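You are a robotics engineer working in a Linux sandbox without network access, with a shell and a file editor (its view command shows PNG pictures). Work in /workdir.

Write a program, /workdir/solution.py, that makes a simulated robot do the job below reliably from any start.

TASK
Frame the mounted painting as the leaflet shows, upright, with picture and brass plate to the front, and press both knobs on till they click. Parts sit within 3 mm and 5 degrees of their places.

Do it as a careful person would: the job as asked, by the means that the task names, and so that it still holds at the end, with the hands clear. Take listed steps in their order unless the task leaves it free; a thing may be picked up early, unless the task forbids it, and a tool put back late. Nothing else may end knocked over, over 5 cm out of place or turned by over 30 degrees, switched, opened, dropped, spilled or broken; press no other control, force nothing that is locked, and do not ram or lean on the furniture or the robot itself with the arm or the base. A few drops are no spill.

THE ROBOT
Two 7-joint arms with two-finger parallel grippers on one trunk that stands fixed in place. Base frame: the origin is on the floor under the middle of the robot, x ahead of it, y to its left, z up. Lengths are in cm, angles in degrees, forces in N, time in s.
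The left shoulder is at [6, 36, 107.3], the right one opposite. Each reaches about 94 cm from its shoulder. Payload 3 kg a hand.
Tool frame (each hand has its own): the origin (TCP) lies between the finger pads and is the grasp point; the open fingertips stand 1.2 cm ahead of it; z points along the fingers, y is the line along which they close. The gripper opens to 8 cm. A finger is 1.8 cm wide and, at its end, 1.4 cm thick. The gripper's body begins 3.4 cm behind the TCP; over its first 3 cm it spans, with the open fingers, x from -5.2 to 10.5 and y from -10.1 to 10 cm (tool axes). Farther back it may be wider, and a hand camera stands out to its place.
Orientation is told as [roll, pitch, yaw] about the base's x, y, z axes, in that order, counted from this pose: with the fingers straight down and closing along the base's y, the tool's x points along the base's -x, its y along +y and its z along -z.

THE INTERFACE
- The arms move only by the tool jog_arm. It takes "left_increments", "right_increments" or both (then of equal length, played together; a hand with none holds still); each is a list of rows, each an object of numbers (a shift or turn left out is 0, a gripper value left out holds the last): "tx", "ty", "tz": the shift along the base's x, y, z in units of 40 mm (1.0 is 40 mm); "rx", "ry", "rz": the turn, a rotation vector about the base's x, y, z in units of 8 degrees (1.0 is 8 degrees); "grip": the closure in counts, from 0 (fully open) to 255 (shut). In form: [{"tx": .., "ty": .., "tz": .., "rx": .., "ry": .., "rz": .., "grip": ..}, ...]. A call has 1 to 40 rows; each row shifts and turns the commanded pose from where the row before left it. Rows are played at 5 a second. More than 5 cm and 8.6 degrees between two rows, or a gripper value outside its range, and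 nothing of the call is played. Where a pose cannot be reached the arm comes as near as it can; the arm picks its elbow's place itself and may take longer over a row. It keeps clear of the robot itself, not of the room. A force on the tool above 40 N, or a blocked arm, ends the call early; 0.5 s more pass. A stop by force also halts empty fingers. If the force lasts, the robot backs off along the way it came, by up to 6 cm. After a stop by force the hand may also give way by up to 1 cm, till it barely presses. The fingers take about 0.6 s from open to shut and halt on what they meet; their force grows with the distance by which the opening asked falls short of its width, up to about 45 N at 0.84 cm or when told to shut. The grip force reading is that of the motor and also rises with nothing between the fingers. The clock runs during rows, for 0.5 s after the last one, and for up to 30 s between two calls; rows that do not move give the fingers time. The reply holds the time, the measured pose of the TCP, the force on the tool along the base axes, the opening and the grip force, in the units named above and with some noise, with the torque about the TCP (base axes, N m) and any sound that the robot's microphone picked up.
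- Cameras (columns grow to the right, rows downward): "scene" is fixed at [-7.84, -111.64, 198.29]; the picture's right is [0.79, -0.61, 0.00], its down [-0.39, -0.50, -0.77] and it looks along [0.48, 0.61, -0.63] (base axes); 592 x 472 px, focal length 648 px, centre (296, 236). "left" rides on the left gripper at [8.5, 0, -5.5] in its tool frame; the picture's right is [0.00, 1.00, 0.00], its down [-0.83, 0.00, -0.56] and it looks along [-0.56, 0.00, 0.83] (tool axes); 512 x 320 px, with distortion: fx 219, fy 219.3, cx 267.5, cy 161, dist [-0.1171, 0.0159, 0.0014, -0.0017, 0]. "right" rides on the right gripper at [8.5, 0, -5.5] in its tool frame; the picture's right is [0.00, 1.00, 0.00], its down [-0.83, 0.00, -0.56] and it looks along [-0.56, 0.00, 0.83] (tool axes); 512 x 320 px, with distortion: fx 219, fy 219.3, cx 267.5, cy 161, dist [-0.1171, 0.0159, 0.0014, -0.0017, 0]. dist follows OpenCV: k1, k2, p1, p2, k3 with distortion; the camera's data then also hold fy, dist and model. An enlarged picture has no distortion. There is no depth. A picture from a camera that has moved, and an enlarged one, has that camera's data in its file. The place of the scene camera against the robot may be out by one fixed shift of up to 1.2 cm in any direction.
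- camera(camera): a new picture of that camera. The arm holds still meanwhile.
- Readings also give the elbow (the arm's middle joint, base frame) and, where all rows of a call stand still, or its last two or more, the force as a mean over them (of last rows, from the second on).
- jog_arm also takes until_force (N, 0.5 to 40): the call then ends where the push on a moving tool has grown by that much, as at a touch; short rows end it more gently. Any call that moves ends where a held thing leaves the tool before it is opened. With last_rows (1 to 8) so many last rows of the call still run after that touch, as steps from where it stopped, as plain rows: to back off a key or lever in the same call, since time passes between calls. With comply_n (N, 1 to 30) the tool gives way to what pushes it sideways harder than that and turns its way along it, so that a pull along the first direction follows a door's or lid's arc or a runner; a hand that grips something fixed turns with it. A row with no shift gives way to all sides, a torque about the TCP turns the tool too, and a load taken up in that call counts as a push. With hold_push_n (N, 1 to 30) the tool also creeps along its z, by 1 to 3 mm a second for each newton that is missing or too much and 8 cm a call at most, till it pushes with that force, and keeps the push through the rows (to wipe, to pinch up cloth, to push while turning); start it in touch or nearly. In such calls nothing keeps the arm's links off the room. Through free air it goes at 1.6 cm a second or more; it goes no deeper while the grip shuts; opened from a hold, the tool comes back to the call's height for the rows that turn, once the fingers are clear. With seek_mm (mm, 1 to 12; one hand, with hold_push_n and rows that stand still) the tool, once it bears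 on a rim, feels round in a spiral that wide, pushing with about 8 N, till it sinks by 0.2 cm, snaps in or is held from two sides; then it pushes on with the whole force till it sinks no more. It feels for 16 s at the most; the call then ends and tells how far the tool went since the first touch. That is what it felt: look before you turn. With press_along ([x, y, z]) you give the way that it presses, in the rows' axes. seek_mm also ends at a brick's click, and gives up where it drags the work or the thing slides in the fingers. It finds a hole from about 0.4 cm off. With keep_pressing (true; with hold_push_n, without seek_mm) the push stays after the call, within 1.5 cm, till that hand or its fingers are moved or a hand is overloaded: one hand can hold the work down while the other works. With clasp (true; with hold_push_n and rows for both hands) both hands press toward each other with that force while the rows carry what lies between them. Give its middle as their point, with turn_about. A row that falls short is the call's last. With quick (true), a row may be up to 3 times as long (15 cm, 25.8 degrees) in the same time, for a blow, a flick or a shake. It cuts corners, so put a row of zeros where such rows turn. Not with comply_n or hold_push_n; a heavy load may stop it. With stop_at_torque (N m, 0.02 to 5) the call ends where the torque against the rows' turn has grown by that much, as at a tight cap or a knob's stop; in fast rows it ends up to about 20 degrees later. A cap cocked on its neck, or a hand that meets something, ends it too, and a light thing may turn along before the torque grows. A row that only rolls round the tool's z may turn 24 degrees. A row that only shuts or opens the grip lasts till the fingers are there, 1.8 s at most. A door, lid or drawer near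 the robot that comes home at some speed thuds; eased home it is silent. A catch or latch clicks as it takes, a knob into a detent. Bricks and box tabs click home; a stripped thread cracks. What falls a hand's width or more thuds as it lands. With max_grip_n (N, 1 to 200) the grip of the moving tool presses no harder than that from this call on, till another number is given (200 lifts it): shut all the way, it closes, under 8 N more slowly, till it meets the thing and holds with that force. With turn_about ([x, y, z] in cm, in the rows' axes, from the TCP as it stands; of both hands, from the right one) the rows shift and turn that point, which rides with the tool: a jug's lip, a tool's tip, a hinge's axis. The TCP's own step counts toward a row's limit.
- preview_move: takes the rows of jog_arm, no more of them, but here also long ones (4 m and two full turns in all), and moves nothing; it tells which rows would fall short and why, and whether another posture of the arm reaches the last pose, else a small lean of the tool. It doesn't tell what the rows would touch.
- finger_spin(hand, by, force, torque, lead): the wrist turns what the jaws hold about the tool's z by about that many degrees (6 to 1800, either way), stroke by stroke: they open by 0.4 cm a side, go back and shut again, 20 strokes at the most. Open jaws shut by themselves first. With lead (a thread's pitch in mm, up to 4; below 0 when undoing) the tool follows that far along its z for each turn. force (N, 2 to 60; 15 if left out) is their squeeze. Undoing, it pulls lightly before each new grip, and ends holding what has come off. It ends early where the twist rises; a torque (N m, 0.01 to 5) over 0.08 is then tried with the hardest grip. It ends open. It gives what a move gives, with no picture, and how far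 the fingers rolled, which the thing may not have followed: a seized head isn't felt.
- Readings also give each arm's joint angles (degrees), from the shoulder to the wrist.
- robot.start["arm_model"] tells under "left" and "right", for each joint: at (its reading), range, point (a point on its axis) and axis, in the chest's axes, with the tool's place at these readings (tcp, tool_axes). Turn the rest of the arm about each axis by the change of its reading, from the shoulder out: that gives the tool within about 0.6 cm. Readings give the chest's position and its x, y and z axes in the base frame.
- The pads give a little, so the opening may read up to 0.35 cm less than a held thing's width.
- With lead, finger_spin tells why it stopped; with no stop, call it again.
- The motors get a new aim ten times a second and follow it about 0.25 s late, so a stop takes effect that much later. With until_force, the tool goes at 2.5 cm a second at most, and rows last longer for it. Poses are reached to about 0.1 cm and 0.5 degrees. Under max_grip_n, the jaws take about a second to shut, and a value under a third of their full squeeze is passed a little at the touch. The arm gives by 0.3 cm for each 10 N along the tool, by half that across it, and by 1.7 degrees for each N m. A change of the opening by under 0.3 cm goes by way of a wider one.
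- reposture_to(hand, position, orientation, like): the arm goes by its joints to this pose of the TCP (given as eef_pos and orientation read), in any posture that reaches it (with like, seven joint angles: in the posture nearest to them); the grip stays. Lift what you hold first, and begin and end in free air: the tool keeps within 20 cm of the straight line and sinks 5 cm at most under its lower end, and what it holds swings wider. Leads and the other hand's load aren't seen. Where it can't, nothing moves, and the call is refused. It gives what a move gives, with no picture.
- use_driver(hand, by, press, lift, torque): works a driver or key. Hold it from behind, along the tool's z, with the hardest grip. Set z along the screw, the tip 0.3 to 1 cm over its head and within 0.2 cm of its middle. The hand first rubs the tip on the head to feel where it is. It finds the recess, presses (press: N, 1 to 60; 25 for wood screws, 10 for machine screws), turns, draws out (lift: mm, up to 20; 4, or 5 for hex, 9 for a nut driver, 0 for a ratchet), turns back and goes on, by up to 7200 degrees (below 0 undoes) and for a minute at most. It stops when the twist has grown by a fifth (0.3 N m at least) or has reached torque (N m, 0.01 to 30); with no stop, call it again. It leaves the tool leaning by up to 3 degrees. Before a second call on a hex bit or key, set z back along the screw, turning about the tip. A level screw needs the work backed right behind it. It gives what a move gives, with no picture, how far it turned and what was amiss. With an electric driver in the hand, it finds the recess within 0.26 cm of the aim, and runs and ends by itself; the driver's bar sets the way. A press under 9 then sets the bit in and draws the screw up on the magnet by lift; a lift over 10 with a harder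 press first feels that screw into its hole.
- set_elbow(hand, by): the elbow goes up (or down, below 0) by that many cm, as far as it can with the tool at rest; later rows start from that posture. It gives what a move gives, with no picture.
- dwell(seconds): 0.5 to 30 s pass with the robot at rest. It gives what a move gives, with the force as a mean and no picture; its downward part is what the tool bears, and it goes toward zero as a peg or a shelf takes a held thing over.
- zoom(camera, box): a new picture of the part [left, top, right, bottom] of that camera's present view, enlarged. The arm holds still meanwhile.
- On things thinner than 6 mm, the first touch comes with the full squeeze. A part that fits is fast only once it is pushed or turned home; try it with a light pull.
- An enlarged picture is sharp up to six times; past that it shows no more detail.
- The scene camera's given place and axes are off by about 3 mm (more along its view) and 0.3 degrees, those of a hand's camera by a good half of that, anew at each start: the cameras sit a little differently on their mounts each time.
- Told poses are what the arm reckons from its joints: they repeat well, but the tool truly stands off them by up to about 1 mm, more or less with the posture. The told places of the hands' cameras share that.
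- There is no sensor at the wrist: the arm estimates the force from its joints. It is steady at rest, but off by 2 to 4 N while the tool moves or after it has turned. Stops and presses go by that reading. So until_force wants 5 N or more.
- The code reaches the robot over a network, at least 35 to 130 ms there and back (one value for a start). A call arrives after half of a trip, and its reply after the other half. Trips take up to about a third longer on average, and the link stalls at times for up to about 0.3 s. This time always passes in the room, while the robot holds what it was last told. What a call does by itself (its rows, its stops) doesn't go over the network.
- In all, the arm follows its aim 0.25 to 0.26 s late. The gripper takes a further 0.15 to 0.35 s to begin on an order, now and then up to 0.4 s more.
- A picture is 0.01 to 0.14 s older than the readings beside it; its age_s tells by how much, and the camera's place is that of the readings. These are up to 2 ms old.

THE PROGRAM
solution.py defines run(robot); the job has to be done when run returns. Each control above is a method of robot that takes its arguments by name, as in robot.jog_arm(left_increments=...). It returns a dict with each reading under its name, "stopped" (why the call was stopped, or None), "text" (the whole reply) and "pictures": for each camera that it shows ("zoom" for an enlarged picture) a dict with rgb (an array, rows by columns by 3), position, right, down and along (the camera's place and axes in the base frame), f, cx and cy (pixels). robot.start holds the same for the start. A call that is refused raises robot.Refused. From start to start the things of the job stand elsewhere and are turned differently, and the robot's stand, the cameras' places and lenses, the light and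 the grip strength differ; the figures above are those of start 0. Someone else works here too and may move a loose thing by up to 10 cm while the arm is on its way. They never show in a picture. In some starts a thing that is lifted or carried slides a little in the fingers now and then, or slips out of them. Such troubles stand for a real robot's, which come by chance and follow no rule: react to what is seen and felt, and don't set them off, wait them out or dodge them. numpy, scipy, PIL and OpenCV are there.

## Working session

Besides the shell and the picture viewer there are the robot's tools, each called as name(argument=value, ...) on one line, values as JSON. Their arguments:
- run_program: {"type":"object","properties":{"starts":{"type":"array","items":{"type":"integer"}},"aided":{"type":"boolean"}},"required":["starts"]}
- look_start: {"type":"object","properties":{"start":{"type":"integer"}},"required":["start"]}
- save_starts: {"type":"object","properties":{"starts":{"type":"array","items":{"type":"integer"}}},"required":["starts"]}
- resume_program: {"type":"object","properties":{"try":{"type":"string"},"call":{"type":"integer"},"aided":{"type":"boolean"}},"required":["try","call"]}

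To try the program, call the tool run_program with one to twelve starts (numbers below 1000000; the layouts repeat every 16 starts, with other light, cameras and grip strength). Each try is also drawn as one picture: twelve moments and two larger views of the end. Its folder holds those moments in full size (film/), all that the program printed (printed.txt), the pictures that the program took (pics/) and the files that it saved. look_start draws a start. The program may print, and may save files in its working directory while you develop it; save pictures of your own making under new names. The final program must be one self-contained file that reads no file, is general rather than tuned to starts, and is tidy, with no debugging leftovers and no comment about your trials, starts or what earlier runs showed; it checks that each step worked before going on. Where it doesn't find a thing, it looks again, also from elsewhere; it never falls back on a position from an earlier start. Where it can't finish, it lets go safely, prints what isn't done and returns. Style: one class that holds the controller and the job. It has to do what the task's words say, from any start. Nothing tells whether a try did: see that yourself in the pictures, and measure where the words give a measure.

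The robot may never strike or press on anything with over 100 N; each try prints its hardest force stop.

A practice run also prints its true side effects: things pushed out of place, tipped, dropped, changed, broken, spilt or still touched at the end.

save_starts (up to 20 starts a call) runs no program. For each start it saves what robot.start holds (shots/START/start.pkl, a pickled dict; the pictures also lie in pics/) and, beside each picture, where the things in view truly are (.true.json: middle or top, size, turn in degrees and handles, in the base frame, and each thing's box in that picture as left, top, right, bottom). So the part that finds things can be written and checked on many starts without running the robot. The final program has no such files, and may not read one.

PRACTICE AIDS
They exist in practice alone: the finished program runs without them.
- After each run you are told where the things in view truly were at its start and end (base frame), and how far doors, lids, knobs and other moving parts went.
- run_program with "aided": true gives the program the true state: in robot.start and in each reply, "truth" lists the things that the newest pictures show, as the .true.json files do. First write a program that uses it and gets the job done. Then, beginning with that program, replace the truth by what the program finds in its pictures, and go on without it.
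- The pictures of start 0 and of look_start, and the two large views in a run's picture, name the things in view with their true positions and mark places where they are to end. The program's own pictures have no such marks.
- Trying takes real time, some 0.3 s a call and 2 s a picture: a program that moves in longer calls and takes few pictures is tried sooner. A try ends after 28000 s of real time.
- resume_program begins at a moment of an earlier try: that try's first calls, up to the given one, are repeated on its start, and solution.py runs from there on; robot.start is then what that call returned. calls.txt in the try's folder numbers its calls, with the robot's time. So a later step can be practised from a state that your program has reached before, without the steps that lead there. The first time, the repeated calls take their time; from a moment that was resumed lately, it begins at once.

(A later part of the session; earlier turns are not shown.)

```bash
cd /workdir/dev; ls; wc geo.py ctl.py dbg.py; cat build.sh; diff geo.py geo_v12.py; diff ctl.py ctl_v12.py
```

```text
__pycache__
all.sh
base0.py
build.sh
ctl.py
ctl_v1.py
ctl_v10.py
ctl_v11.py
ctl_v12.py
ctl_v2.py
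ctl_v3.py
ctl_v4.py
ctl_v5.py
ctl_v6.py
ctl_v7.py
ctl_v8.py
ctl_v9.py
dbg.py
dbg_v5.py
dbg_v6.py
e1.py
e2.py
e3.py
e4.py
e_survey.py
ed.py
ex.py
fake.py
fg.py
film.py
first.py
fl.py
geo.py
geo_v10.py
geo_v11.py
geo_v12.py
geo_v2.py
geo_v3.py
geo_v4.py
geo_v5.py
geo_v6.py
geo_v7.py
geo_v8.py
geo_v9.py
grv.py
k.py
k10.py
k11.py
k12.py
k13.py
k14.py
k15.py
k16.py
k17.py
k18.py
k19.py
k2.py
k20.py
k21.py
k22.py
k23.py
k24.py
k3.py
k4.py
k5.py
k6.py
k7.py
k8.py
k9.py
lay0.pkl
lay1.pkl
lay10.pkl
lay11.pkl
lay12.pkl
lay13.pkl
lay14.pkl
lay15.pkl
lay2.pkl
lay3.pkl
lay4.pkl
lay5.pkl
lay6.pkl
lay7.pkl
lay8.pkl
lay9.pkl
lg
mf.py
mkres.py
ov.py
p1.py
res.py
see1.py
see2.py
sol_debug_v9.py
st.py
stop.py
sv.py
t1.py
tl.py
tl2.py
why.py
why2.py
   680   4368  32962 geo.py
  1842  12422 107600 ctl.py
   149    569   9748 dbg.py
  2671  17359 150310 total
cd /workdir/dev; cat geo.py ctl.py "$@" > ../solution.py; python3 -m py_compile ../solution.py
```

```bash
cd /workdir/dev; cat geo.py
```

```text
"""Frames a painting with two arms: plinth, posts, four sheets, rail and knobs."""
import copy
import itertools
import re
from types import SimpleNamespace

import cv2
import numpy as np
from scipy.sparse import csr_array
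from scipy.sparse.csgraph import dijkstra
from scipy.spatial import KDTree
from scipy.spatial.transform import Rotation

# Lengths are in cm and angles in degrees. A pose is a 4 x 4 matrix; a box is a
# pair (pose of its middle, half sizes).
HANDS = ("left", "right")
OTHER = {"left": "right", "right": "left"}
SIDE = {"left": 1, "right": -1}
X, Y, Z = np.eye(3)


def shift(x=0.0, y=0.0, z=0.0):
    pose = np.eye(4)
    pose[:3, 3] = x if np.ndim(x) else (x, y, z)
    return pose


def turn(axis, degrees):
    pose = np.eye(4)
    pose[:3, :3] = Rotation.from_rotvec(np.asarray(axis) * degrees, degrees=True).as_matrix()
    return pose


def placed(x, y, z, yaw=0.0):
    return shift(x, y, z) @ turn(Z, yaw)


def inverse(pose):
    back = np.eye(4)
    back[:3, :3] = pose[:3, :3].T
    back[:3, 3] = -pose[:3, :3].T @ pose[:3, 3]
    return back


def squared(pose):
    """The pose with the rounding errors taken out of its axes."""
    exact = shift(pose[:3, 3])
    left, _, right = np.linalg.svd(pose[:3, :3])
    exact[:3, :3] = left @ right
    return exact


def apply(pose, points):
    return np.asarray(points, float) @ pose[:3, :3].T + pose[:3, 3]


def unit(v):
    return v / np.maximum(np.linalg.norm(v, axis=-1, keepdims=True), 1e-9)


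def difference(a, b):
    """Shift and turn (rotation vector, base axes) that lead from pose a to pose b."""
    spin = Rotation.from_matrix(b[:3, :3] @ a[:3, :3].T).as_rotvec(degrees=True)
    return b[:3, 3] - a[:3, 3], spin


def distance(a, b):
    return tuple(float(np.linalg.norm(d)) for d in difference(a, b))


def between(a, b, share):
    step, spin = difference(a, b)
    pose = turn(spin, share) @ a
    pose[:3, 3] = a[:3, 3] + step * share
    return pose


def yaw_of(pose):
    return float(np.degrees(np.arctan2(pose[1, 0], pose[0, 0])))


def about(point, spin):
    return shift(point) @ spin @ shift(-np.asarray(point, float))


def slid(pose, motion):
    """The pose after as much of a motion as lies in the plane of the table."""
    return shift(*(motion @ pose)[:2, 3], pose[2, 3]) @ turn(Z, yaw_of(motion)) @ shift(-pose[:3, 3]) @ pose


def levelled(pose):
    """The pose turned so that its steepest axis is plumb."""
    axis = pose[:3, np.abs(pose[2, :3]).argmax()]
    spin = Rotation.align_vectors([Z], [axis * np.sign(axis[2])])[0].as_rotvec(degrees=True)
    return about(pose[:3, 3], turn(spin, 1)) @ pose


def box(low, high):
    low, high = np.array(low, float), np.array(high, float)
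    return shift((low + high) / 2), np.abs(high - low) / 2


def moved(pose, boxes):
    return [(pose @ middle, half) for middle, half in boxes]


def stacked(boxes):
    return np.array([b[0] for b in boxes]), np.array([b[1] for b in boxes])


def gaps(poses_a, halves_a, poses_b, halves_b):
    """For pairs of boxes, a lower bound of their distance (below 0: they overlap)."""
    ra, rb = poses_a[:, :3, :3], poses_b[:, :3, :3]
    r = np.einsum("nki,nkj->nij", ra, rb)
    t = np.einsum("nki,nk->ni", ra, poses_b[:, :3, 3] - poses_a[:, :3, 3])
    size = np.abs(r)
    out_a = np.abs(t) - halves_a - np.einsum("nij,nj->ni", size, halves_b)
    out_b = np.abs(np.einsum("nij,ni->nj", r, t)) - halves_b - np.einsum("nij,ni->nj", size, halves_a)
    gap = np.maximum(out_a.max(1), out_b.max(1))
    for out in (out_a, out_b):
        gap = np.where(gap > 0, np.maximum(gap, np.linalg.norm(np.maximum(out, 0), axis=1)), gap)
    for i, j in itertools.product(range(3), repeat=2):
        i1, i2, j1, j2 = (i + 1) % 3, (i + 2) % 3, (j + 1) % 3, (j + 2) % 3
        length = np.sqrt(np.maximum(1 - r[:, i, j] ** 2, 1e-9))
        apart = (np.abs(t[:, i2] * r[:, i1, j] - t[:, i1] * r[:, i2, j])
                 - halves_a[:, i1] * size[:, i2, j] - halves_a[:, i2] * size[:, i1, j]
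                 - halves_b[:, j1] * size[:, i, j2] - halves_b[:, j2] * size[:, i, j1])
        gap = np.where(length > 0.05, np.maximum(gap, apart / length), gap)
    return gap


def clearance(poses, halves, obstacles, far=8.0):
    """Least gap to the obstacles for each of N sets of boxes (poses: N x B x 4 x 4)."""
    least = np.full(len(poses), far)
    if obstacles:
        others, other_halves = stacked(obstacles)
        local = np.einsum("oki,nbok->nboi", others[:, :3, :3], poses[:, :, None, :3, 3] - others[:, :3, 3])
        outside = np.linalg.norm(np.maximum(np.abs(local) - other_halves, 0), axis=-1)
        n, b, o = np.nonzero(outside - np.linalg.norm(halves, axis=1)[:, None] < far)
        if len(n):
            np.minimum.at(least, n, gaps(poses[n, b], halves[b], others[o], other_halves[o]))
    return least


def box_clearance(frames, boxes, obstacles):
    """Least gap to the obstacles of a rigid set of boxes at each of the frames."""
    middles, halves = stacked(boxes)
    return clearance(np.array(frames)[:, None] @ middles, halves, obstacles)


# ---------------------------------------------------------------- the robot

DOWN = turn(Y, 180)
PALM = [box((-2.8, -10.5, -6.0), (2.8, 10.5, -3.2)), box((-3.5, -10.6, -10.5), (3.5, 10.6, -6.0)),
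        box((7.0, -2.0, -8.8), (11.3, 2.0, -4.2)), box((3, -1, -10.5), (8, 1, -6)),
        box((-5.6, -2.6, -9.0), (-2, 2.6, -4.1)), box((-5, -5, -16), (5, 5, -10.5))]
TRUNK = [box((-40, -60, 0), (24, 60, 76)), box((-30, -18, 70), (10, 18, 122))]
SHOULDER = {hand: box((-8, 24 * SIDE[hand], 70), (17, 48 * SIDE[hand], 116)) for hand in HANDS}
ARM_LENGTH, WRIST_OFFSET, FLANGE, FINGERTIP = 71.7, 8.8, 20.7, 1.2
EASY_POSTURE = np.array([15.0, 10, 5, 110, 0, 70, -45])


def finger_boxes(opening):
    half = opening / 2
    return [box((-0.95, side * a, low), (0.95, side * b, high)) for side in (1, -1)
            for a, b, low, high in ((half, half + 1.45, -0.9, FINGERTIP), (half + 0.3, half + 2.7, -3.4, -0.9))]


def tool_pose(position, orientation):
    pose = shift(np.array(position))
    pose[:3, :3] = Rotation.from_euler("xyz", orientation, degrees=True).as_matrix() @ DOWN[:3, :3]
    return pose


def camera_mount(reading, hand):
    """The pose of a hand's camera in the tool's axes, as the robot tells it."""
    picture = reading["pictures"][hand]
    pose = shift(np.array(picture["position"]))
    pose[:3, :3] = np.c_[picture["right"], picture["down"], picture["along"]]
    return squared(inverse(tool_pose(reading[f"{hand}_eef_pos"], reading[f"{hand}_orientation"])) @ pose)


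def arm_chain(reading, hand):
    """The arm's joint axes and link boxes in the base frame, at the model's joint angles."""
    model = reading["arm_model"][hand]
    chest = shift(np.array(reading["chest position"]))
    chest[:3, :3] = np.array(reading["chest axes"]).T
    points, axes = apply(chest, model["point"]), unit(np.array(model["axis"]) @ chest[:3, :3].T)
    tool = shift(np.array(model["tcp"]))
    tool[:3, :3] = Rotation.from_matrix(np.array(model["tool_axes"]).T).as_matrix()
    tool = chest @ tool

    def frame(origin, z, y):
        pose = shift(origin)
        y = unit(y - z * (y @ z))
        pose[:3, :3] = np.c_[np.cross(y, z), y, z]
        return pose

    reach = tool[:3, 2]
    upper = frame(points[1], unit(points[3] - points[1]), axes[3])
    fore = frame(points[4], axes[4] * np.sign(axes[4] @ (points[3] - points[4])), -SIDE[hand] * axes[5])
    wrist = frame(points[4], reach, np.cross(reach, tool[:3, 3] - points[4]))
    links = [(2, upper, box((-7, -10, 20), (7, 10, 39))),
             (4, fore, box((-6, -6, 16), (6, 6, 42))),
             (4, fore, box((-5.5, -6.5, -5.5), (5.5, 13.5, 18))),
             (5, wrist, box((-5.5, -5.5, -8), (13.8, 5.5, 6))),
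             (6, tool, box((-3.3, 0, -16), (3.3, 9.3 * SIDE[hand], -10.7)))]
    return SimpleNamespace(at=np.array(model["at"]), limits=np.array(model["range"]), points=points, axes=axes,
                           tool=tool, links=[(j, pose @ b[0], b[1]) for j, pose, b in links])


def forward(chain, angles):
    """For N postures: how each of the seven links has moved (N x 7 x 4 x 4)."""
    change = np.radians(np.atleast_2d(angles) - chain.at)
    skew = np.cross(np.eye(3)[None], chain.axes[:, None])
    spins = np.eye(3) + np.sin(change)[..., None, None] * skew + (1 - np.cos(change))[..., None, None] * (skew @ skew)
    frames = np.zeros(change.shape + (4, 4))
    frames[..., :3, :3], frames[..., 3, 3] = spins, 1
    frames[..., :3, 3] = chain.points - (spins @ chain.points[..., None])[..., 0]
    for j in range(1, 7):
        frames[:, j] = frames[:, j - 1] @ frames[:, j]
    return frames


def arm_boxes(chain, angles, carried):
    """For N postures: the poses and half sizes of the arm's boxes and of those that the tool carries."""
    frames = forward(chain, angles)
    links = chain.links + [(6, chain.tool @ middle, half) for middle, half in carried]
    return (frames[:, [link[0] for link in links]] @ np.array([link[1] for link in links]),
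            np.array([link[2] for link in links]))


def solve_postures(chain, poses, seeds, rounds=45, relax=0.25):
    """Joint angles that put the tool at each pose, and whether each was reached."""
    angles = np.array(seeds, float)
    low, high = chain.limits[:, 0] + 9, chain.limits[:, 1] - 9
    low[3] = 38
    middle, span = (low + high) / 2, (high - low) / 2
    for left in range(rounds, -1, -1):
        frames = forward(chain, angles)
        tool = frames[:, 6] @ chain.tool
        spin = Rotation.from_matrix(poses[:, :3, :3] @ tool[:, :3, :3].transpose(0, 2, 1)).as_rotvec()
        error = np.c_[(poses[:, :3, 3] - tool[:, :3, 3]) / 40, spin]
        size = np.linalg.norm(error, axis=1, keepdims=True)
        if left == 0:
            return angles, size[:, 0] < 0.003
        axes = (frames[..., :3, :3] @ chain.axes[..., None])[..., 0]
        points = (frames[..., :3, :3] @ chain.points[..., None])[..., 0] + frames[..., :3, 3]
        jacobian = np.concatenate([np.cross(axes, tool[:, None, :3, 3] - points) / 40, axes], axis=2)
        normal = jacobian.transpose(0, 2, 1) @ jacobian + (1e-4 + 0.02 * size[..., None]) * np.eye(6)
        pull = -((angles - middle) / span) ** 7 - np.radians(angles - EASY_POSTURE) * [0.2, 0, 0.4, 0, 0, 0, 0]
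        pull *= relax if left > 6 else 0
        rest = error * np.minimum(1, 0.4 / np.maximum(size, 1e-9)) - (pull[:, None] @ jacobian)[:, 0]
        step = pull + (jacobian @ np.linalg.solve(normal, rest[..., None]))[..., 0]
        angles = np.clip(angles + np.degrees(step), low, high)


def posture_cost(chain, angles):
    """How near to the joints' ends, how stretched and how twisted the postures are."""
    room = np.minimum(angles - chain.limits[:, 0], chain.limits[:, 1] - angles)
    room[..., 3] = np.minimum(room[..., 3], angles[..., 3] - 30)
    twist = ((angles - EASY_POSTURE) / [120, 400, 90, 400, 130, 400, 400]) ** 2
    return (np.maximum(1 - room / 40, 0) ** 2).sum(-1) * 3 + twist.sum(-1)


# ---------------------------------------------------------------- the parts

def box_edges(middle, half, sharp=True):
    """Rows of: both ends of an edge, the normals of its two faces, and 1 if it shows as a crease."""
    rows = []
    for axis, a, b in itertools.product(range(3), (-1, 1), (-1, 1)):
        along, first, second = np.roll(middle[:3, :3].T, -axis, 0)
        sizes = np.roll(half, -axis)
        centre = middle[:3, 3] + a * sizes[1] * first + b * sizes[2] * second
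        rows.append(np.r_[centre - sizes[0] * along, centre + sizes[0] * along, a * first, b * second, sharp])
    return rows


def rim_edges(corners, normal):
    return [np.r_[a, b, normal, normal, 1] for a, b in zip(corners, np.roll(corners, -1, 0))]


def circle(radius, y, z, count=20):
    angle = np.linspace(0, 2 * np.pi, count, endpoint=False)
    return np.c_[radius * np.cos(angle), y + radius * np.sin(angle), np.full(count, z)]


def turned_edges(profile, creases=()):
    """Edges of a body turned about z from (radius, z) pairs; but for the creases they show only on its outline."""
    rings = np.array([circle(radius, 0, z) for radius, z in profile])
    ahead = np.roll(rings, -1, 1)
    normals = unit(np.cross(ahead[:-1] + ahead[1:] - rings[:-1] - rings[1:], rings[1:] - rings[:-1]))
    rows = []
    for i, k in itertools.product(range(len(profile) - 1), range(rings.shape[1])):
        rows.append(np.r_[rings[i, k], rings[i + 1, k], normals[i, k], normals[i, k - 1], 0])
        if i:
            rows.append(np.r_[rings[i, k], ahead[i, k], normals[i, k], normals[i - 1, k], i in creases])
    return rows


def rectangle(half_x, half_y, y, z):
    return np.array([(-half_x, y - half_y, z), (half_x, y - half_y, z), (half_x, y + half_y, z), (-half_x, y + half_y, z)])


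# A part's axes are those it has in the finished frame: x to the back, z up. A post's
# grooves face its +y. The plinth's origin is on its top, every other part's at its foot.
SOCKET_Y, PLINTH_HEIGHT = 6.9, 2.4
POST_HEIGHT, TENON, DOWEL = 18.0, 1.8, 2.2
SHEET_WIDTH, SHEET_HEIGHT, SLOT_FLOOR = 12.7, 17.8, 0.6
RAIL_HEIGHT, KNOB_HEIGHT = 1.4, 2.2
GROOVE_X = {"board": 0.99, "painting": 0.33, "mount": -0.33, "pane": -0.99}
BARS = ("rail", "post")
SHEET_MIDDLE = shift(0, 0, SHEET_HEIGHT / 2)
SHEET_FLIPS = [np.eye(4)] + [about(SHEET_HEIGHT / 2 * Z, turn(axis, 180)) for axis in (X, Y, Z)]


def make_shapes():
    def shape(boxes, edges):
        return SimpleNamespace(boxes=boxes, edges=np.array(edges))

    plinth = box((-4, -10.5, -PLINTH_HEIGHT), (4, 10.5, 0))
    sockets = [e for y in (SOCKET_Y, -SOCKET_Y) for e in rim_edges(rectangle(1.14, 0.74, y, 0), Z)]
    post = box((-1.6, -1.1, 0), (1.6, 1.1, POST_HEIGHT))
    tenon = box((-1.1, -0.7, -TENON), (1.1, 0.7, 0))
    tip = POST_HEIGHT + DOWEL
    dowel = turned_edges([(0.4, POST_HEIGHT), (0.4, tip - 0.25), (0.28, tip), (0.01, tip)])
    unbroken = [e for e in box_edges(*post) if not (e[1] > 0 and e[4] > 0 and e[2] == e[5])]
    rail = box((-1.8, -8.8, 0), (1.8, 8.8, RAIL_HEIGHT))
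    holes = [e for y in (SOCKET_Y, -SOCKET_Y) for e in rim_edges(circle(0.5, y, RAIL_HEIGHT, 12), Z)]
    knob = [(0.01, 0), (0.94, 0), (0.94, 0.95), (1.05, 1.35), (1.05, 1.78), (0.81, 2.04), (0.42, 2.22), (0.01, 2.28)]
    block = box((-3, -4, 0), (3, 4, 2.6))
    page = box((-0.1, -21, 0), (0.1, 21, 30.5))
    leaflet = moved(turn(Y, 30), [page, box((0.3, -21, 0), (24, 21, 30))])
    pad = np.array([[(0.87, 4.9, 0.78), (0.87, 4.9, -0.4)], [(0.57, 4.82, -0.55), (-0.57, 4.82, -0.55)],
                    [(0.87, 4.75, 0.93), (0.87, 4.1, 0.93)], [(-0.87, 4.65, -0.55), (-0.87, 4.15, -0.55)]])
    shapes = {
        "open pads": shape([box((-0.1, -4, -0.1), (0.1, 4, 0.1))],
                           [np.r_[a, b, X, X, 1] for side in (1, -1) for a, b in pad * [1, side, 1]]),
        "plinth": shape([plinth], box_edges(*plinth) + sockets),
        "post": shape([post, tenon, box((-0.3, -0.3, POST_HEIGHT), (0.3, 0.3, tip))],
                      unbroken + [e for e in box_edges(*tenon) if min(e[2], e[5]) < -1] + dowel),
< truncated lines 342-420 >
...= pixels.reshape(-1, pixels.shape[-2], 2).astype(np.float32)
    values = cv2.remap(image, flat, None, cv2.INTER_LINEAR, borderMode=cv2.BORDER_REPLICATE)
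    return values.reshape(pixels.shape[:-1] + image.shape[2:])


def hidden(eye, points, boxes, grow=0.0):
    """Which of the points lie behind one of the boxes as seen from the eye."""
    if not boxes or not len(points):
        return np.zeros(len(points), bool)
    poses, halves = stacked(boxes)
    halves = (halves + grow)[:, None]
    start = np.einsum("bki,bk->bi", poses[:, :3, :3], eye - poses[:, :3, 3])[:, None]
    ray = (points - eye) @ poses[:, :3, :3]
    ray[np.abs(ray) < 1e-9] = 1e-9
    a, b = (-halves - start) / ray, (halves - start) / ray
    enter, leave = np.minimum(a, b).max(-1), np.maximum(a, b).min(-1)
    return ((enter < leave) & (enter > 0) & (enter < 1)).any(0)


def edge_points(view, group, others, spacing=7.0):
    """Points on the visible edges of a group of parts, with the edges' directions and numbers."""
    eye = view.pose[:3, 3]
    ends, seen = [], []
    for part in group:
        edges = SHAPES[part.kind].edges
        sight = unit(apply(inverse(part.pose), eye) - (edges[:, :3] + edges[:, 3:6]) / 2)
        first, second = (sight * edges[:, 6:9]).sum(1), (sight * edges[:, 9:12]).sum(1)
        shown = (first * second <= 0) | ((edges[:, 12] > 0) & (np.minimum(first, second) > 0.12))
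        edge_on = part.holder and part.kind in GROOVE_X and np.abs(sight[:, 0]).max() < 0.3
        seen.append(shown & (not edge_on))
        ends.append(apply(part.pose, edges[:, :6].reshape(-1, 2, 3)))
    ends = np.concatenate(ends)[np.concatenate(seen)]
    length = np.linalg.norm(np.diff(project(view, ends), axis=1)[:, 0], axis=1)
    counts = np.where(length > 1.5, np.clip(length / spacing, 1, 120), 0).astype(int)
    number = np.repeat(np.arange(len(ends)), counts)
    share = (np.arange(len(number)) - (np.cumsum(counts) - counts)[number] + 0.5) / counts[number]
    along = (ends[:, 1] - ends[:, 0])[number]
    points = ends[number, 0] + share[:, None] * along
    keep = in_picture(view, project(view, points), 4) & ((points - eye) @ view.pose[:3, 2] > 3)
    solid = [p for p in group + others if p.kind != "pane"]
    keep[keep] = ~(hidden(eye, points[keep], boxes_of([p for p in solid if p.kind != "knob"]), -0.04)
                   | hidden(eye, points[keep], view.robot, 0.15))
    return points[keep], unit(along[keep]), number[keep]


def edge_normals(view, points, directions):
    pixels = project(view, points)
    tangent = unit(project(view, points + 0.01 * directions) - pixels + 1e-9)
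    return pixels, tangent[..., ::-1] * [-1, 1]


def edge_offsets(view, pixels, normals, number, reach):
    """How far along its normal the likeliest picture edge lies from each pixel, and its strength."""
    steps = np.arange(-reach - 2, reach + 2.1, 0.5)
    line = pixels[:, None] + steps[:, None] * normals[:, None]
    beside = 2 * (normals[:, ::-1] * [-1, 1])[:, None]
    profile = sum(sample(view.lab, line + k * beside) for k in (-1, 0, 1)) / 3
    slope = np.linalg.norm(profile[:, 2:] - profile[:, :-2], axis=-1)
    same = (number[1:] == number[:-1])[:, None]
    pooled = slope.copy()
    pooled[1:] += 0.5 * np.where(same, slope[:-1], slope[1:])
    pooled[:-1] += 0.5 * np.where(same, slope[1:], slope[:-1])
    pooled[[0, -1]] += 0.5 * slope[[0, -1]]
    before, here, after = pooled[:, :-2] / 2, pooled[:, 1:-1] / 2, pooled[:, 2:] / 2
    steps = steps[2:-2]
    merit = np.where((here > before) & (here >= after), here / (here + 3), 0) * np.exp(-0.7 * (steps / reach) ** 2)
    rows, best = np.arange(len(merit)), merit.argmax(1)
    before, here, after = before[rows, best], here[rows, best], after[rows, best]
    offsets = steps[best] + 0.25 * np.clip((after - before) / np.maximum(2 * here - before - after, 1e-6), -1, 1)
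    return offsets, np.where(merit[rows, best] > 0, here, 0)


def edge_field(view, blur, mask=1):
    """The picture's edges as a blurred field of doubled gradient angles."""
    dx, dy = (cv2.Sobel(view.lab, cv2.CV_32F, k, 1 - k) / 8 for k in (1, 0))
    xx, yy, xy = (dx * dx).sum(-1), (dy * dy).sum(-1), (dx * dy).sum(-1)
    return cv2.GaussianBlur(np.dstack([xx - yy, 2 * xy]) * (mask / (xx + yy + 2.5))[..., None], (0, 0), blur)


def alignment(view, field, pixels, normals):
    """How well a picture's edges agree with edges through the pixels that have the given normals."""
    doubled = np.stack([normals[..., 0] ** 2 - normals[..., 1] ** 2, 2 * normals[..., 0] * normals[..., 1]], -1)
    return (sample(field, pixels) * doubled).sum(-1) * in_picture(view, pixels)


def silhouette(view, boxes):
    """1 where the picture shows one of the boxes, 0 elsewhere."""
    columns, rows = np.meshgrid(*(np.arange(1.5, size, 4) for size in view.rgb.shape[1::-1]))
    rays = np.c_[(np.c_[columns.ravel(), rows.ravel()] - view.centre) / view.focal, np.ones(rows.size)]
    shown = hidden(view.pose[:3, 3], apply(view.pose, 300 * rays), boxes, 0.4).reshape(rows.shape)
    return cv2.resize(np.float32(shown), view.rgb.shape[1::-1])


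def move_group(group, motion):
    for part in group:
        part.pose = squared(motion @ part.pose)


def edge_weights(number):
    """Weights for the points of numbered edges, so that the long edges don't outvote the short ones."""
    return np.maximum(1, np.bincount(number)[number] / 5) ** -0.6


def likely_motions(views, group, others, motions, grain, count=1):
    """Some of the motions, well apart, that lay the group's edges best on the pictures' edges."""
    scores = np.zeros(len(motions))
    for view in views:
        points, directions, number = edge_points(view, group, others, 10.0)
        if len(points) < 5:
            continue
        field = edge_field(view, max(1.0, grain * view.focal / np.median(np.linalg.norm(points - view.pose[:3, 3], axis=1))))
        spins = motions[:, :3, :3].transpose(0, 2, 1)
        pixels, normals = edge_normals(view, points @ spins + motions[:, None, :3, 3], directions @ spins)
        scores += alignment(view, field, pixels, normals) @ edge_weights(number)
    corners = corners_of(boxes_of(group)[:1]) @ motions[:, :3, :3].transpose(0, 2, 1) + motions[:, None, :3, 3]
    best = []
    for _ in range(count):
        best.append(scores.argmax())
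        scores[np.linalg.norm(corners - corners[best[-1]], axis=-1).max(1) < 0.55] = -np.inf
    return list(motions[best])


def likely_sheets(views, masks, low, high, ground, solid, random):
    """Poses of a sheet on the table, lying or leaning any way, whose outline best fits the unmasked edges."""
    def poses_of(rows):
        poses = np.tile(np.eye(4), (len(rows), 1, 1))
        poses[:, :3, :3] = Rotation.from_rotvec(rows[:, 2:5] * [1, 1, 0]).as_matrix() \
            @ Rotation.from_euler("yz", np.c_[np.full(len(rows), np.pi / 2), rows[:, 4]]).as_matrix()
        poses[:, :2, 3] = rows[:, :2]
        poses[:, 2, 3] = ground + np.abs(poses[:, 2, :3]) @ half + np.abs(rows[:, 5])
        return poses @ inverse(middle)

    def merit(view, field, corners):
        ends = project(view, corners)
        sides = (np.roll(ends, -1, 1) - ends)[:, :, None]
        pixels = ends[:, :, None] + np.linspace(0.1, 0.9, 5)[:, None] * sides
        return np.sqrt(np.maximum(alignment(view, field, pixels, unit(sides[..., ::-1] * [-1, 1])).mean(2), 0)).sum(1)

    middle, half = SHAPES["pane"].boxes[0]
    outline = apply(middle, half * [(0, -1, -1), (0, 1, -1), (0, 1, 1), (0, -1, 1)])
    x, y, yaw, share = random.uniform((*low[:2], 0, 0), (*high[:2], np.pi, 1), (100000, 4)).T
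    tilt, steep = np.where(share < 0.6, share / 2, share * 3 - 1.45), share >= 0.6
    heading = yaw + np.pi / 2 * random.integers(4, size=len(x)) + ~steep * random.uniform(0, np.pi, len(x))
    rows = np.c_[x, y, tilt * np.cos(heading), tilt * np.sin(heading), yaw, random.choice([0, 0, PLINTH_HEIGHT], len(x))]
    for grain, kept in ((1.6, 1000), (1.2, 400), (0.9, 200), (0.6, 100), (0.45, 60), (0.3, 30), (0.2, 15), (0.15, 6)):
        fields = [edge_field(view, grain * view.focal / 50, mask) for view, mask in zip(views, masks)]
        scores = []
        for poses in np.array_split(poses_of(rows.reshape(-1, 6)), 20):
            corners = outline @ poses[:, :3, :3].transpose(0, 2, 1) + poses[:, None, :3, 3]
            scores.append(sum(merit(view, field, corners) for view, field in zip(views, fields)))
        scores = np.concatenate(scores).reshape(len(rows), -1)
        best = rows.reshape(len(rows), -1, 6)[np.arange(len(rows)), scores.argmax(1)][np.argsort(-scores.max(1))[:8 * kept]]
        sunk = box_clearance(poses_of(best), [(middle, half)], solid) < -0.3 - grain / 2
        best = best[np.argsort(sunk, kind="stable")[:kept]]
        rows = best[:, None] + random.normal(0, grain * np.array([0.6, 0.6, 0.1, 0.1, 0.07, 0.4]), (kept, 20000 // kept, 6))
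    return poses_of(best)


def plane_motions(frame, reach, step, swing, swing_step):
    """Shifts along a frame's x and y with turns about its z, as motions in the base frame."""
    offsets = np.arange(-reach, reach + 1e-6, step)
    shifts = np.array([shift(x, y) for x in offsets for y in offsets])
    turns = np.array([turn(Z, a) for a in np.arange(-swing, swing + 1e-6, swing_step)])
    return frame @ (shifts[:, None] @ turns).reshape(-1, 4, 4) @ inverse(frame)


def small_motion(vector):
    return shift(vector[:3]) @ turn(vector[3:6], np.degrees(1))


def fit(views, bodies, others, view_slack=0.0, reaches=(9, 6, 4, 3, 2.5, 2.5)):
    """Lays the edges of rigid groups of parts on the pictures' edges by least squares.

    A body is (group, frame, slack): how far the group may shift along and turn about the
    frame's axes. view_slack tells how far each picture's camera may shift and turn. Returns,
    for each body, the share of its edge points that lie on an edge, and their number.
    """
    slack = [body[2] for body in bodies] + [np.full(6, s) for s in np.broadcast_to(view_slack, len(views))]
    slack = [np.r_[values[:3], np.radians(values[3:])] for values in slack]
    stiffness = 1 / np.maximum(np.concatenate(slack), 1e-6) ** 2
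    total = np.zeros(len(stiffness))
    everything = [part for body in bodies for part in body[0]] + others
    for reach in reaches:
        rows, misses, weights, tallies = [], [], [], np.zeros((len(bodies), 3))
        for (v, view), (b, (group, frame, _)) in itertools.product(enumerate(views, len(bodies)), enumerate(bodies)):
            rest = [part for part in everything if not any(part is member for member in group)]
            points, directions, number = edge_points(view, group, rest)
            if len(points) < 2:
                continue
            pixels, normals = edge_normals(view, points, directions)
            offsets, strength = edge_offsets(view, pixels, normals, number, reach)
            local = apply(inverse(view.pose), points)
            scale = view.focal / local[:, 2:]
            outward = ((pixels - view.centre) * normals).sum(1, keepdims=True)
            slope = np.c_[normals * scale, -outward / local[:, 2:]]
            in_frame = slope @ view.pose[:3, :3].T @ frame[:3, :3]
            row = np.zeros((len(points), len(total)))
            row[:, 6 * b:6 * b + 6] = np.c_[in_frame, np.cross(apply(inverse(frame), points), in_frame)]
            row[:, 6 * v:6 * v + 6] = np.c_[-slope, -np.cross(local, slope)]
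            variance = (0.3 ** 2 + (0.02 * scale[:, 0]) ** 2) * np.maximum(1, np.bincount(number)[number] / 5)
            rows.append(row)
            misses.append(offsets)
            weights.append(np.clip(strength - 0.7, 0, 2.5) / 2.5 / variance)
            on_edge = (strength > 1.0) & (np.abs(offsets) < np.maximum(1.5, 0.04 * scale[:, 0]))
            tallies[b] += edge_weights(number) @ on_edge, edge_weights(number).sum(), len(points)
        if not rows:
            break
        rows, misses, weights = np.concatenate(rows), np.concatenate(misses), np.concatenate(weights)
        step = np.zeros(len(total))
        for width in (1.0, 0.5, 0.35, 0.3):
            weight = weights / (1 + ((misses - rows @ step) / (width * reach)) ** 2) ** 2
            step = np.linalg.solve(rows.T @ (rows * weight[:, None]) + np.diag(stiffness),
                                   rows.T @ (misses * weight) - stiffness * total)
        total += step
        for b, (group, frame, _) in enumerate(bodies):
            move_group(group, frame @ small_motion(step[6 * b:6 * b + 6]) @ inverse(frame))
        for v, view in enumerate(views, len(bodies)):
            view.pose = view.pose @ small_motion(step[6 * v:6 * v + 6])
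    return [(found / max(weight, 1), int(count)) for found, weight, count in tallies]


def make_view(camera, picture, pose, robot_boxes):
    return develop(SimpleNamespace(camera=camera, rgb=np.asarray(picture["rgb"]), pose=pose, robot=robot_boxes,
                                   focal=picture["f"], centre=np.array([picture["cx"], picture["cy"]]) - 0.5))


def develop(view):
    smooth = cv2.GaussianBlur(view.rgb.astype(np.float32) / 255, (0, 0), 0.8)
    view.lab = cv2.cvtColor(smooth, cv2.COLOR_RGB2Lab) * np.float32([0.8, 1, 1])
    view.tint = np.log((smooth[..., 1:2] + 0.04) / (smooth[..., ::2] + 0.04))
    return view


def look_up(view, image, points):
    """The image's values where the points show, and which of the points are in the picture."""
    pixels = project(view, points)
    column, row = (np.clip(pixels[..., k].round(), 0, image.shape[1 - k] - 1).astype(int) for k in (0, 1))
    return image[row, column], in_picture(view, pixels) & ((points - view.pose[:3, 3]) @ view.pose[:3, 2] > 1)


def lattice(middle, half, step):
    """Evenly spread points in a box."""
    axes = [np.linspace(-h, h, 2 * int(h / step) + 1) if h >= step else [0.0] for h in half]
    return apply(middle, np.stack(np.meshgrid(*axes, indexing="ij"), -1))


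def footprint(plan, covered, size, yaws, ring=1.0):
    """How well, and where, a rectangle best fits a covered patch of a plan of the table."""
    centre, found = plan[len(plan) // 2, plan.shape[1] // 2], []
    inner, outer = (tuple(2 * int(s / CELL / 2) + 1 for s in size[::-1] + grow) for grow in (-0.2, 2 * ring + 0.5))
    share = np.prod(inner) / np.prod(outer)
    reach = np.linalg.norm(plan[0, 0] - centre)
    square = lattice(np.eye(4), (reach, reach, 0), CELL)[:, :, 0, :2].astype(np.float32)
    for yaw in yaws:
        spots = square @ turn(Z, yaw)[:2, :2].T.astype(np.float32) + np.float32(centre[:2])
        turned = sample(covered, (spots - np.float32(plan[0, 0, :2]))[..., ::-1] / CELL)
        inside = cv2.blur(turned, inner)
        score = 3 * inside - 2 - (cv2.blur(turned, outer) - share * inside) / (1 - share)
        best = np.unravel_index(score.argmax(), score.shape)
        found.append((float(score[best]), placed(*spots[best], 0, yaw)))
    return max(found, key=lambda entry: entry[0])
```

```bash
cd /workdir/dev; sed -n 340,422p geo.py
```

```text
        "post": shape([post, tenon, box((-0.3, -0.3, POST_HEIGHT), (0.3, 0.3, tip))],
                      unbroken + [e for e in box_edges(*tenon) if min(e[2], e[5]) < -1] + dowel),
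        "rail": shape([rail], box_edges(*rail) + holes),
        "knob": shape([box((-1.0, -1.0, 0), (1.0, 1.0, KNOB_HEIGHT))], turned_edges(knob, (1, 4))),
        "block": shape([block], box_edges(*block)),
        "leaflet": shape(leaflet, box_edges(*leaflet[0], sharp=False)),
    }
    for name in GROOVE_X:
        half = 0.12 if name == "board" else 0.1
        sheet = box((-half, -SHEET_WIDTH / 2, 0), (half, SHEET_WIDTH / 2, SHEET_HEIGHT))
        window = [e for side in (1, -1) for e in rim_edges(np.array(
            [(side * half, y, z) for y, z in ((-4.42, 2.2), (4.42, 2.2), (4.42, 15.6), (-4.42, 15.6))]), side * X)]
        shapes[name] = shape([sheet], box_edges(*sheet, sharp=False) + (window if name == "mount" else []))
    return shapes


SHAPES = make_shapes()


def resting_poses(kind):
    """The ways in which a part can rest on the table, each with the size of its footprint."""
    if kind == "leaflet":
        return [(shift(-4), np.array([8, 42.0]))]
    middle, half = SHAPES[kind].boxes[0]
    if kind == "knob":
        return [(shift(0, 0, height) @ turn(Y, tilt) @ inverse(middle), np.array([1.5, 1.5]))
                for tilt, height in ((0, 1.1), (85, 1.0), (136, 1.19), (165, 1.17))]
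    turns = [np.eye(4)] + [turn(Y, 90)] * (kind == "rail")
    if kind == "post":
        turns = [turn(Y, end) @ turn(Z, face) for end in (90, -90) for face in (0, 90)]
    sizes = [2 * np.abs(spin[:3, :3]) @ half for spin in turns]
    return [(shift(0, 0, size[2] / 2) @ spin @ inverse(middle), size[:2]) for spin, size in zip(turns, sizes)]


def new_part(kind, pose):
    return SimpleNamespace(kind=kind, pose=pose, block=None, examined=False, seat=None, home=False,
                           holder=None, in_hand=None, width=None, origin=None, fell=False)


def boxes_of(parts):
    return [b for part in parts for b in moved(part.pose, SHAPES[part.kind].boxes)]


def corners_of(boxes):
    signs = np.array(list(itertools.product((-1, 1), repeat=3)))
    return np.concatenate([apply(middle, signs * half) for middle, half in boxes])


def middle_of(part):
    return (part.pose @ SHAPES[part.kind].boxes[0][0])[:3, 3]


def length_of(bar):
    """The direction in which a post or the rail is long."""
    return bar.pose[:3, 2 if bar.kind == "post" else 1]


def is_fallen_sheet(part):
    return part.kind in GROOVE_X and not (part.block or part.holder) and part.seat is None


def is_propped(part):
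    return part.kind in BARS and distance(part.pose, levelled(part.pose))[1] > 3


# ---------------------------------------------------------------- seeing

CELL = 0.25


def project(view, points):
    local = (points - view.pose[:3, 3]) @ view.pose[:3, :3]
    return local[..., :2] / np.maximum(local[..., 2:], 0.1) * view.focal + view.centre


def in_picture(view, pixels, border=0):
    return ((pixels > border) & (pixels < np.array(view.rgb.shape[1::-1]) - 1 - border)).all(-1)


def sample(image, pixels):
    flat = pixels.reshape(-1, pixels.shape[-2], 2).astype(np.float32)
    values = cv2.remap(image, flat, None, cv2.INTER_LINEAR, borderMode=cv2.BORDER_REPLICATE)
    return values.reshape(pixels.shape[:-1] + image.shape[2:])
```

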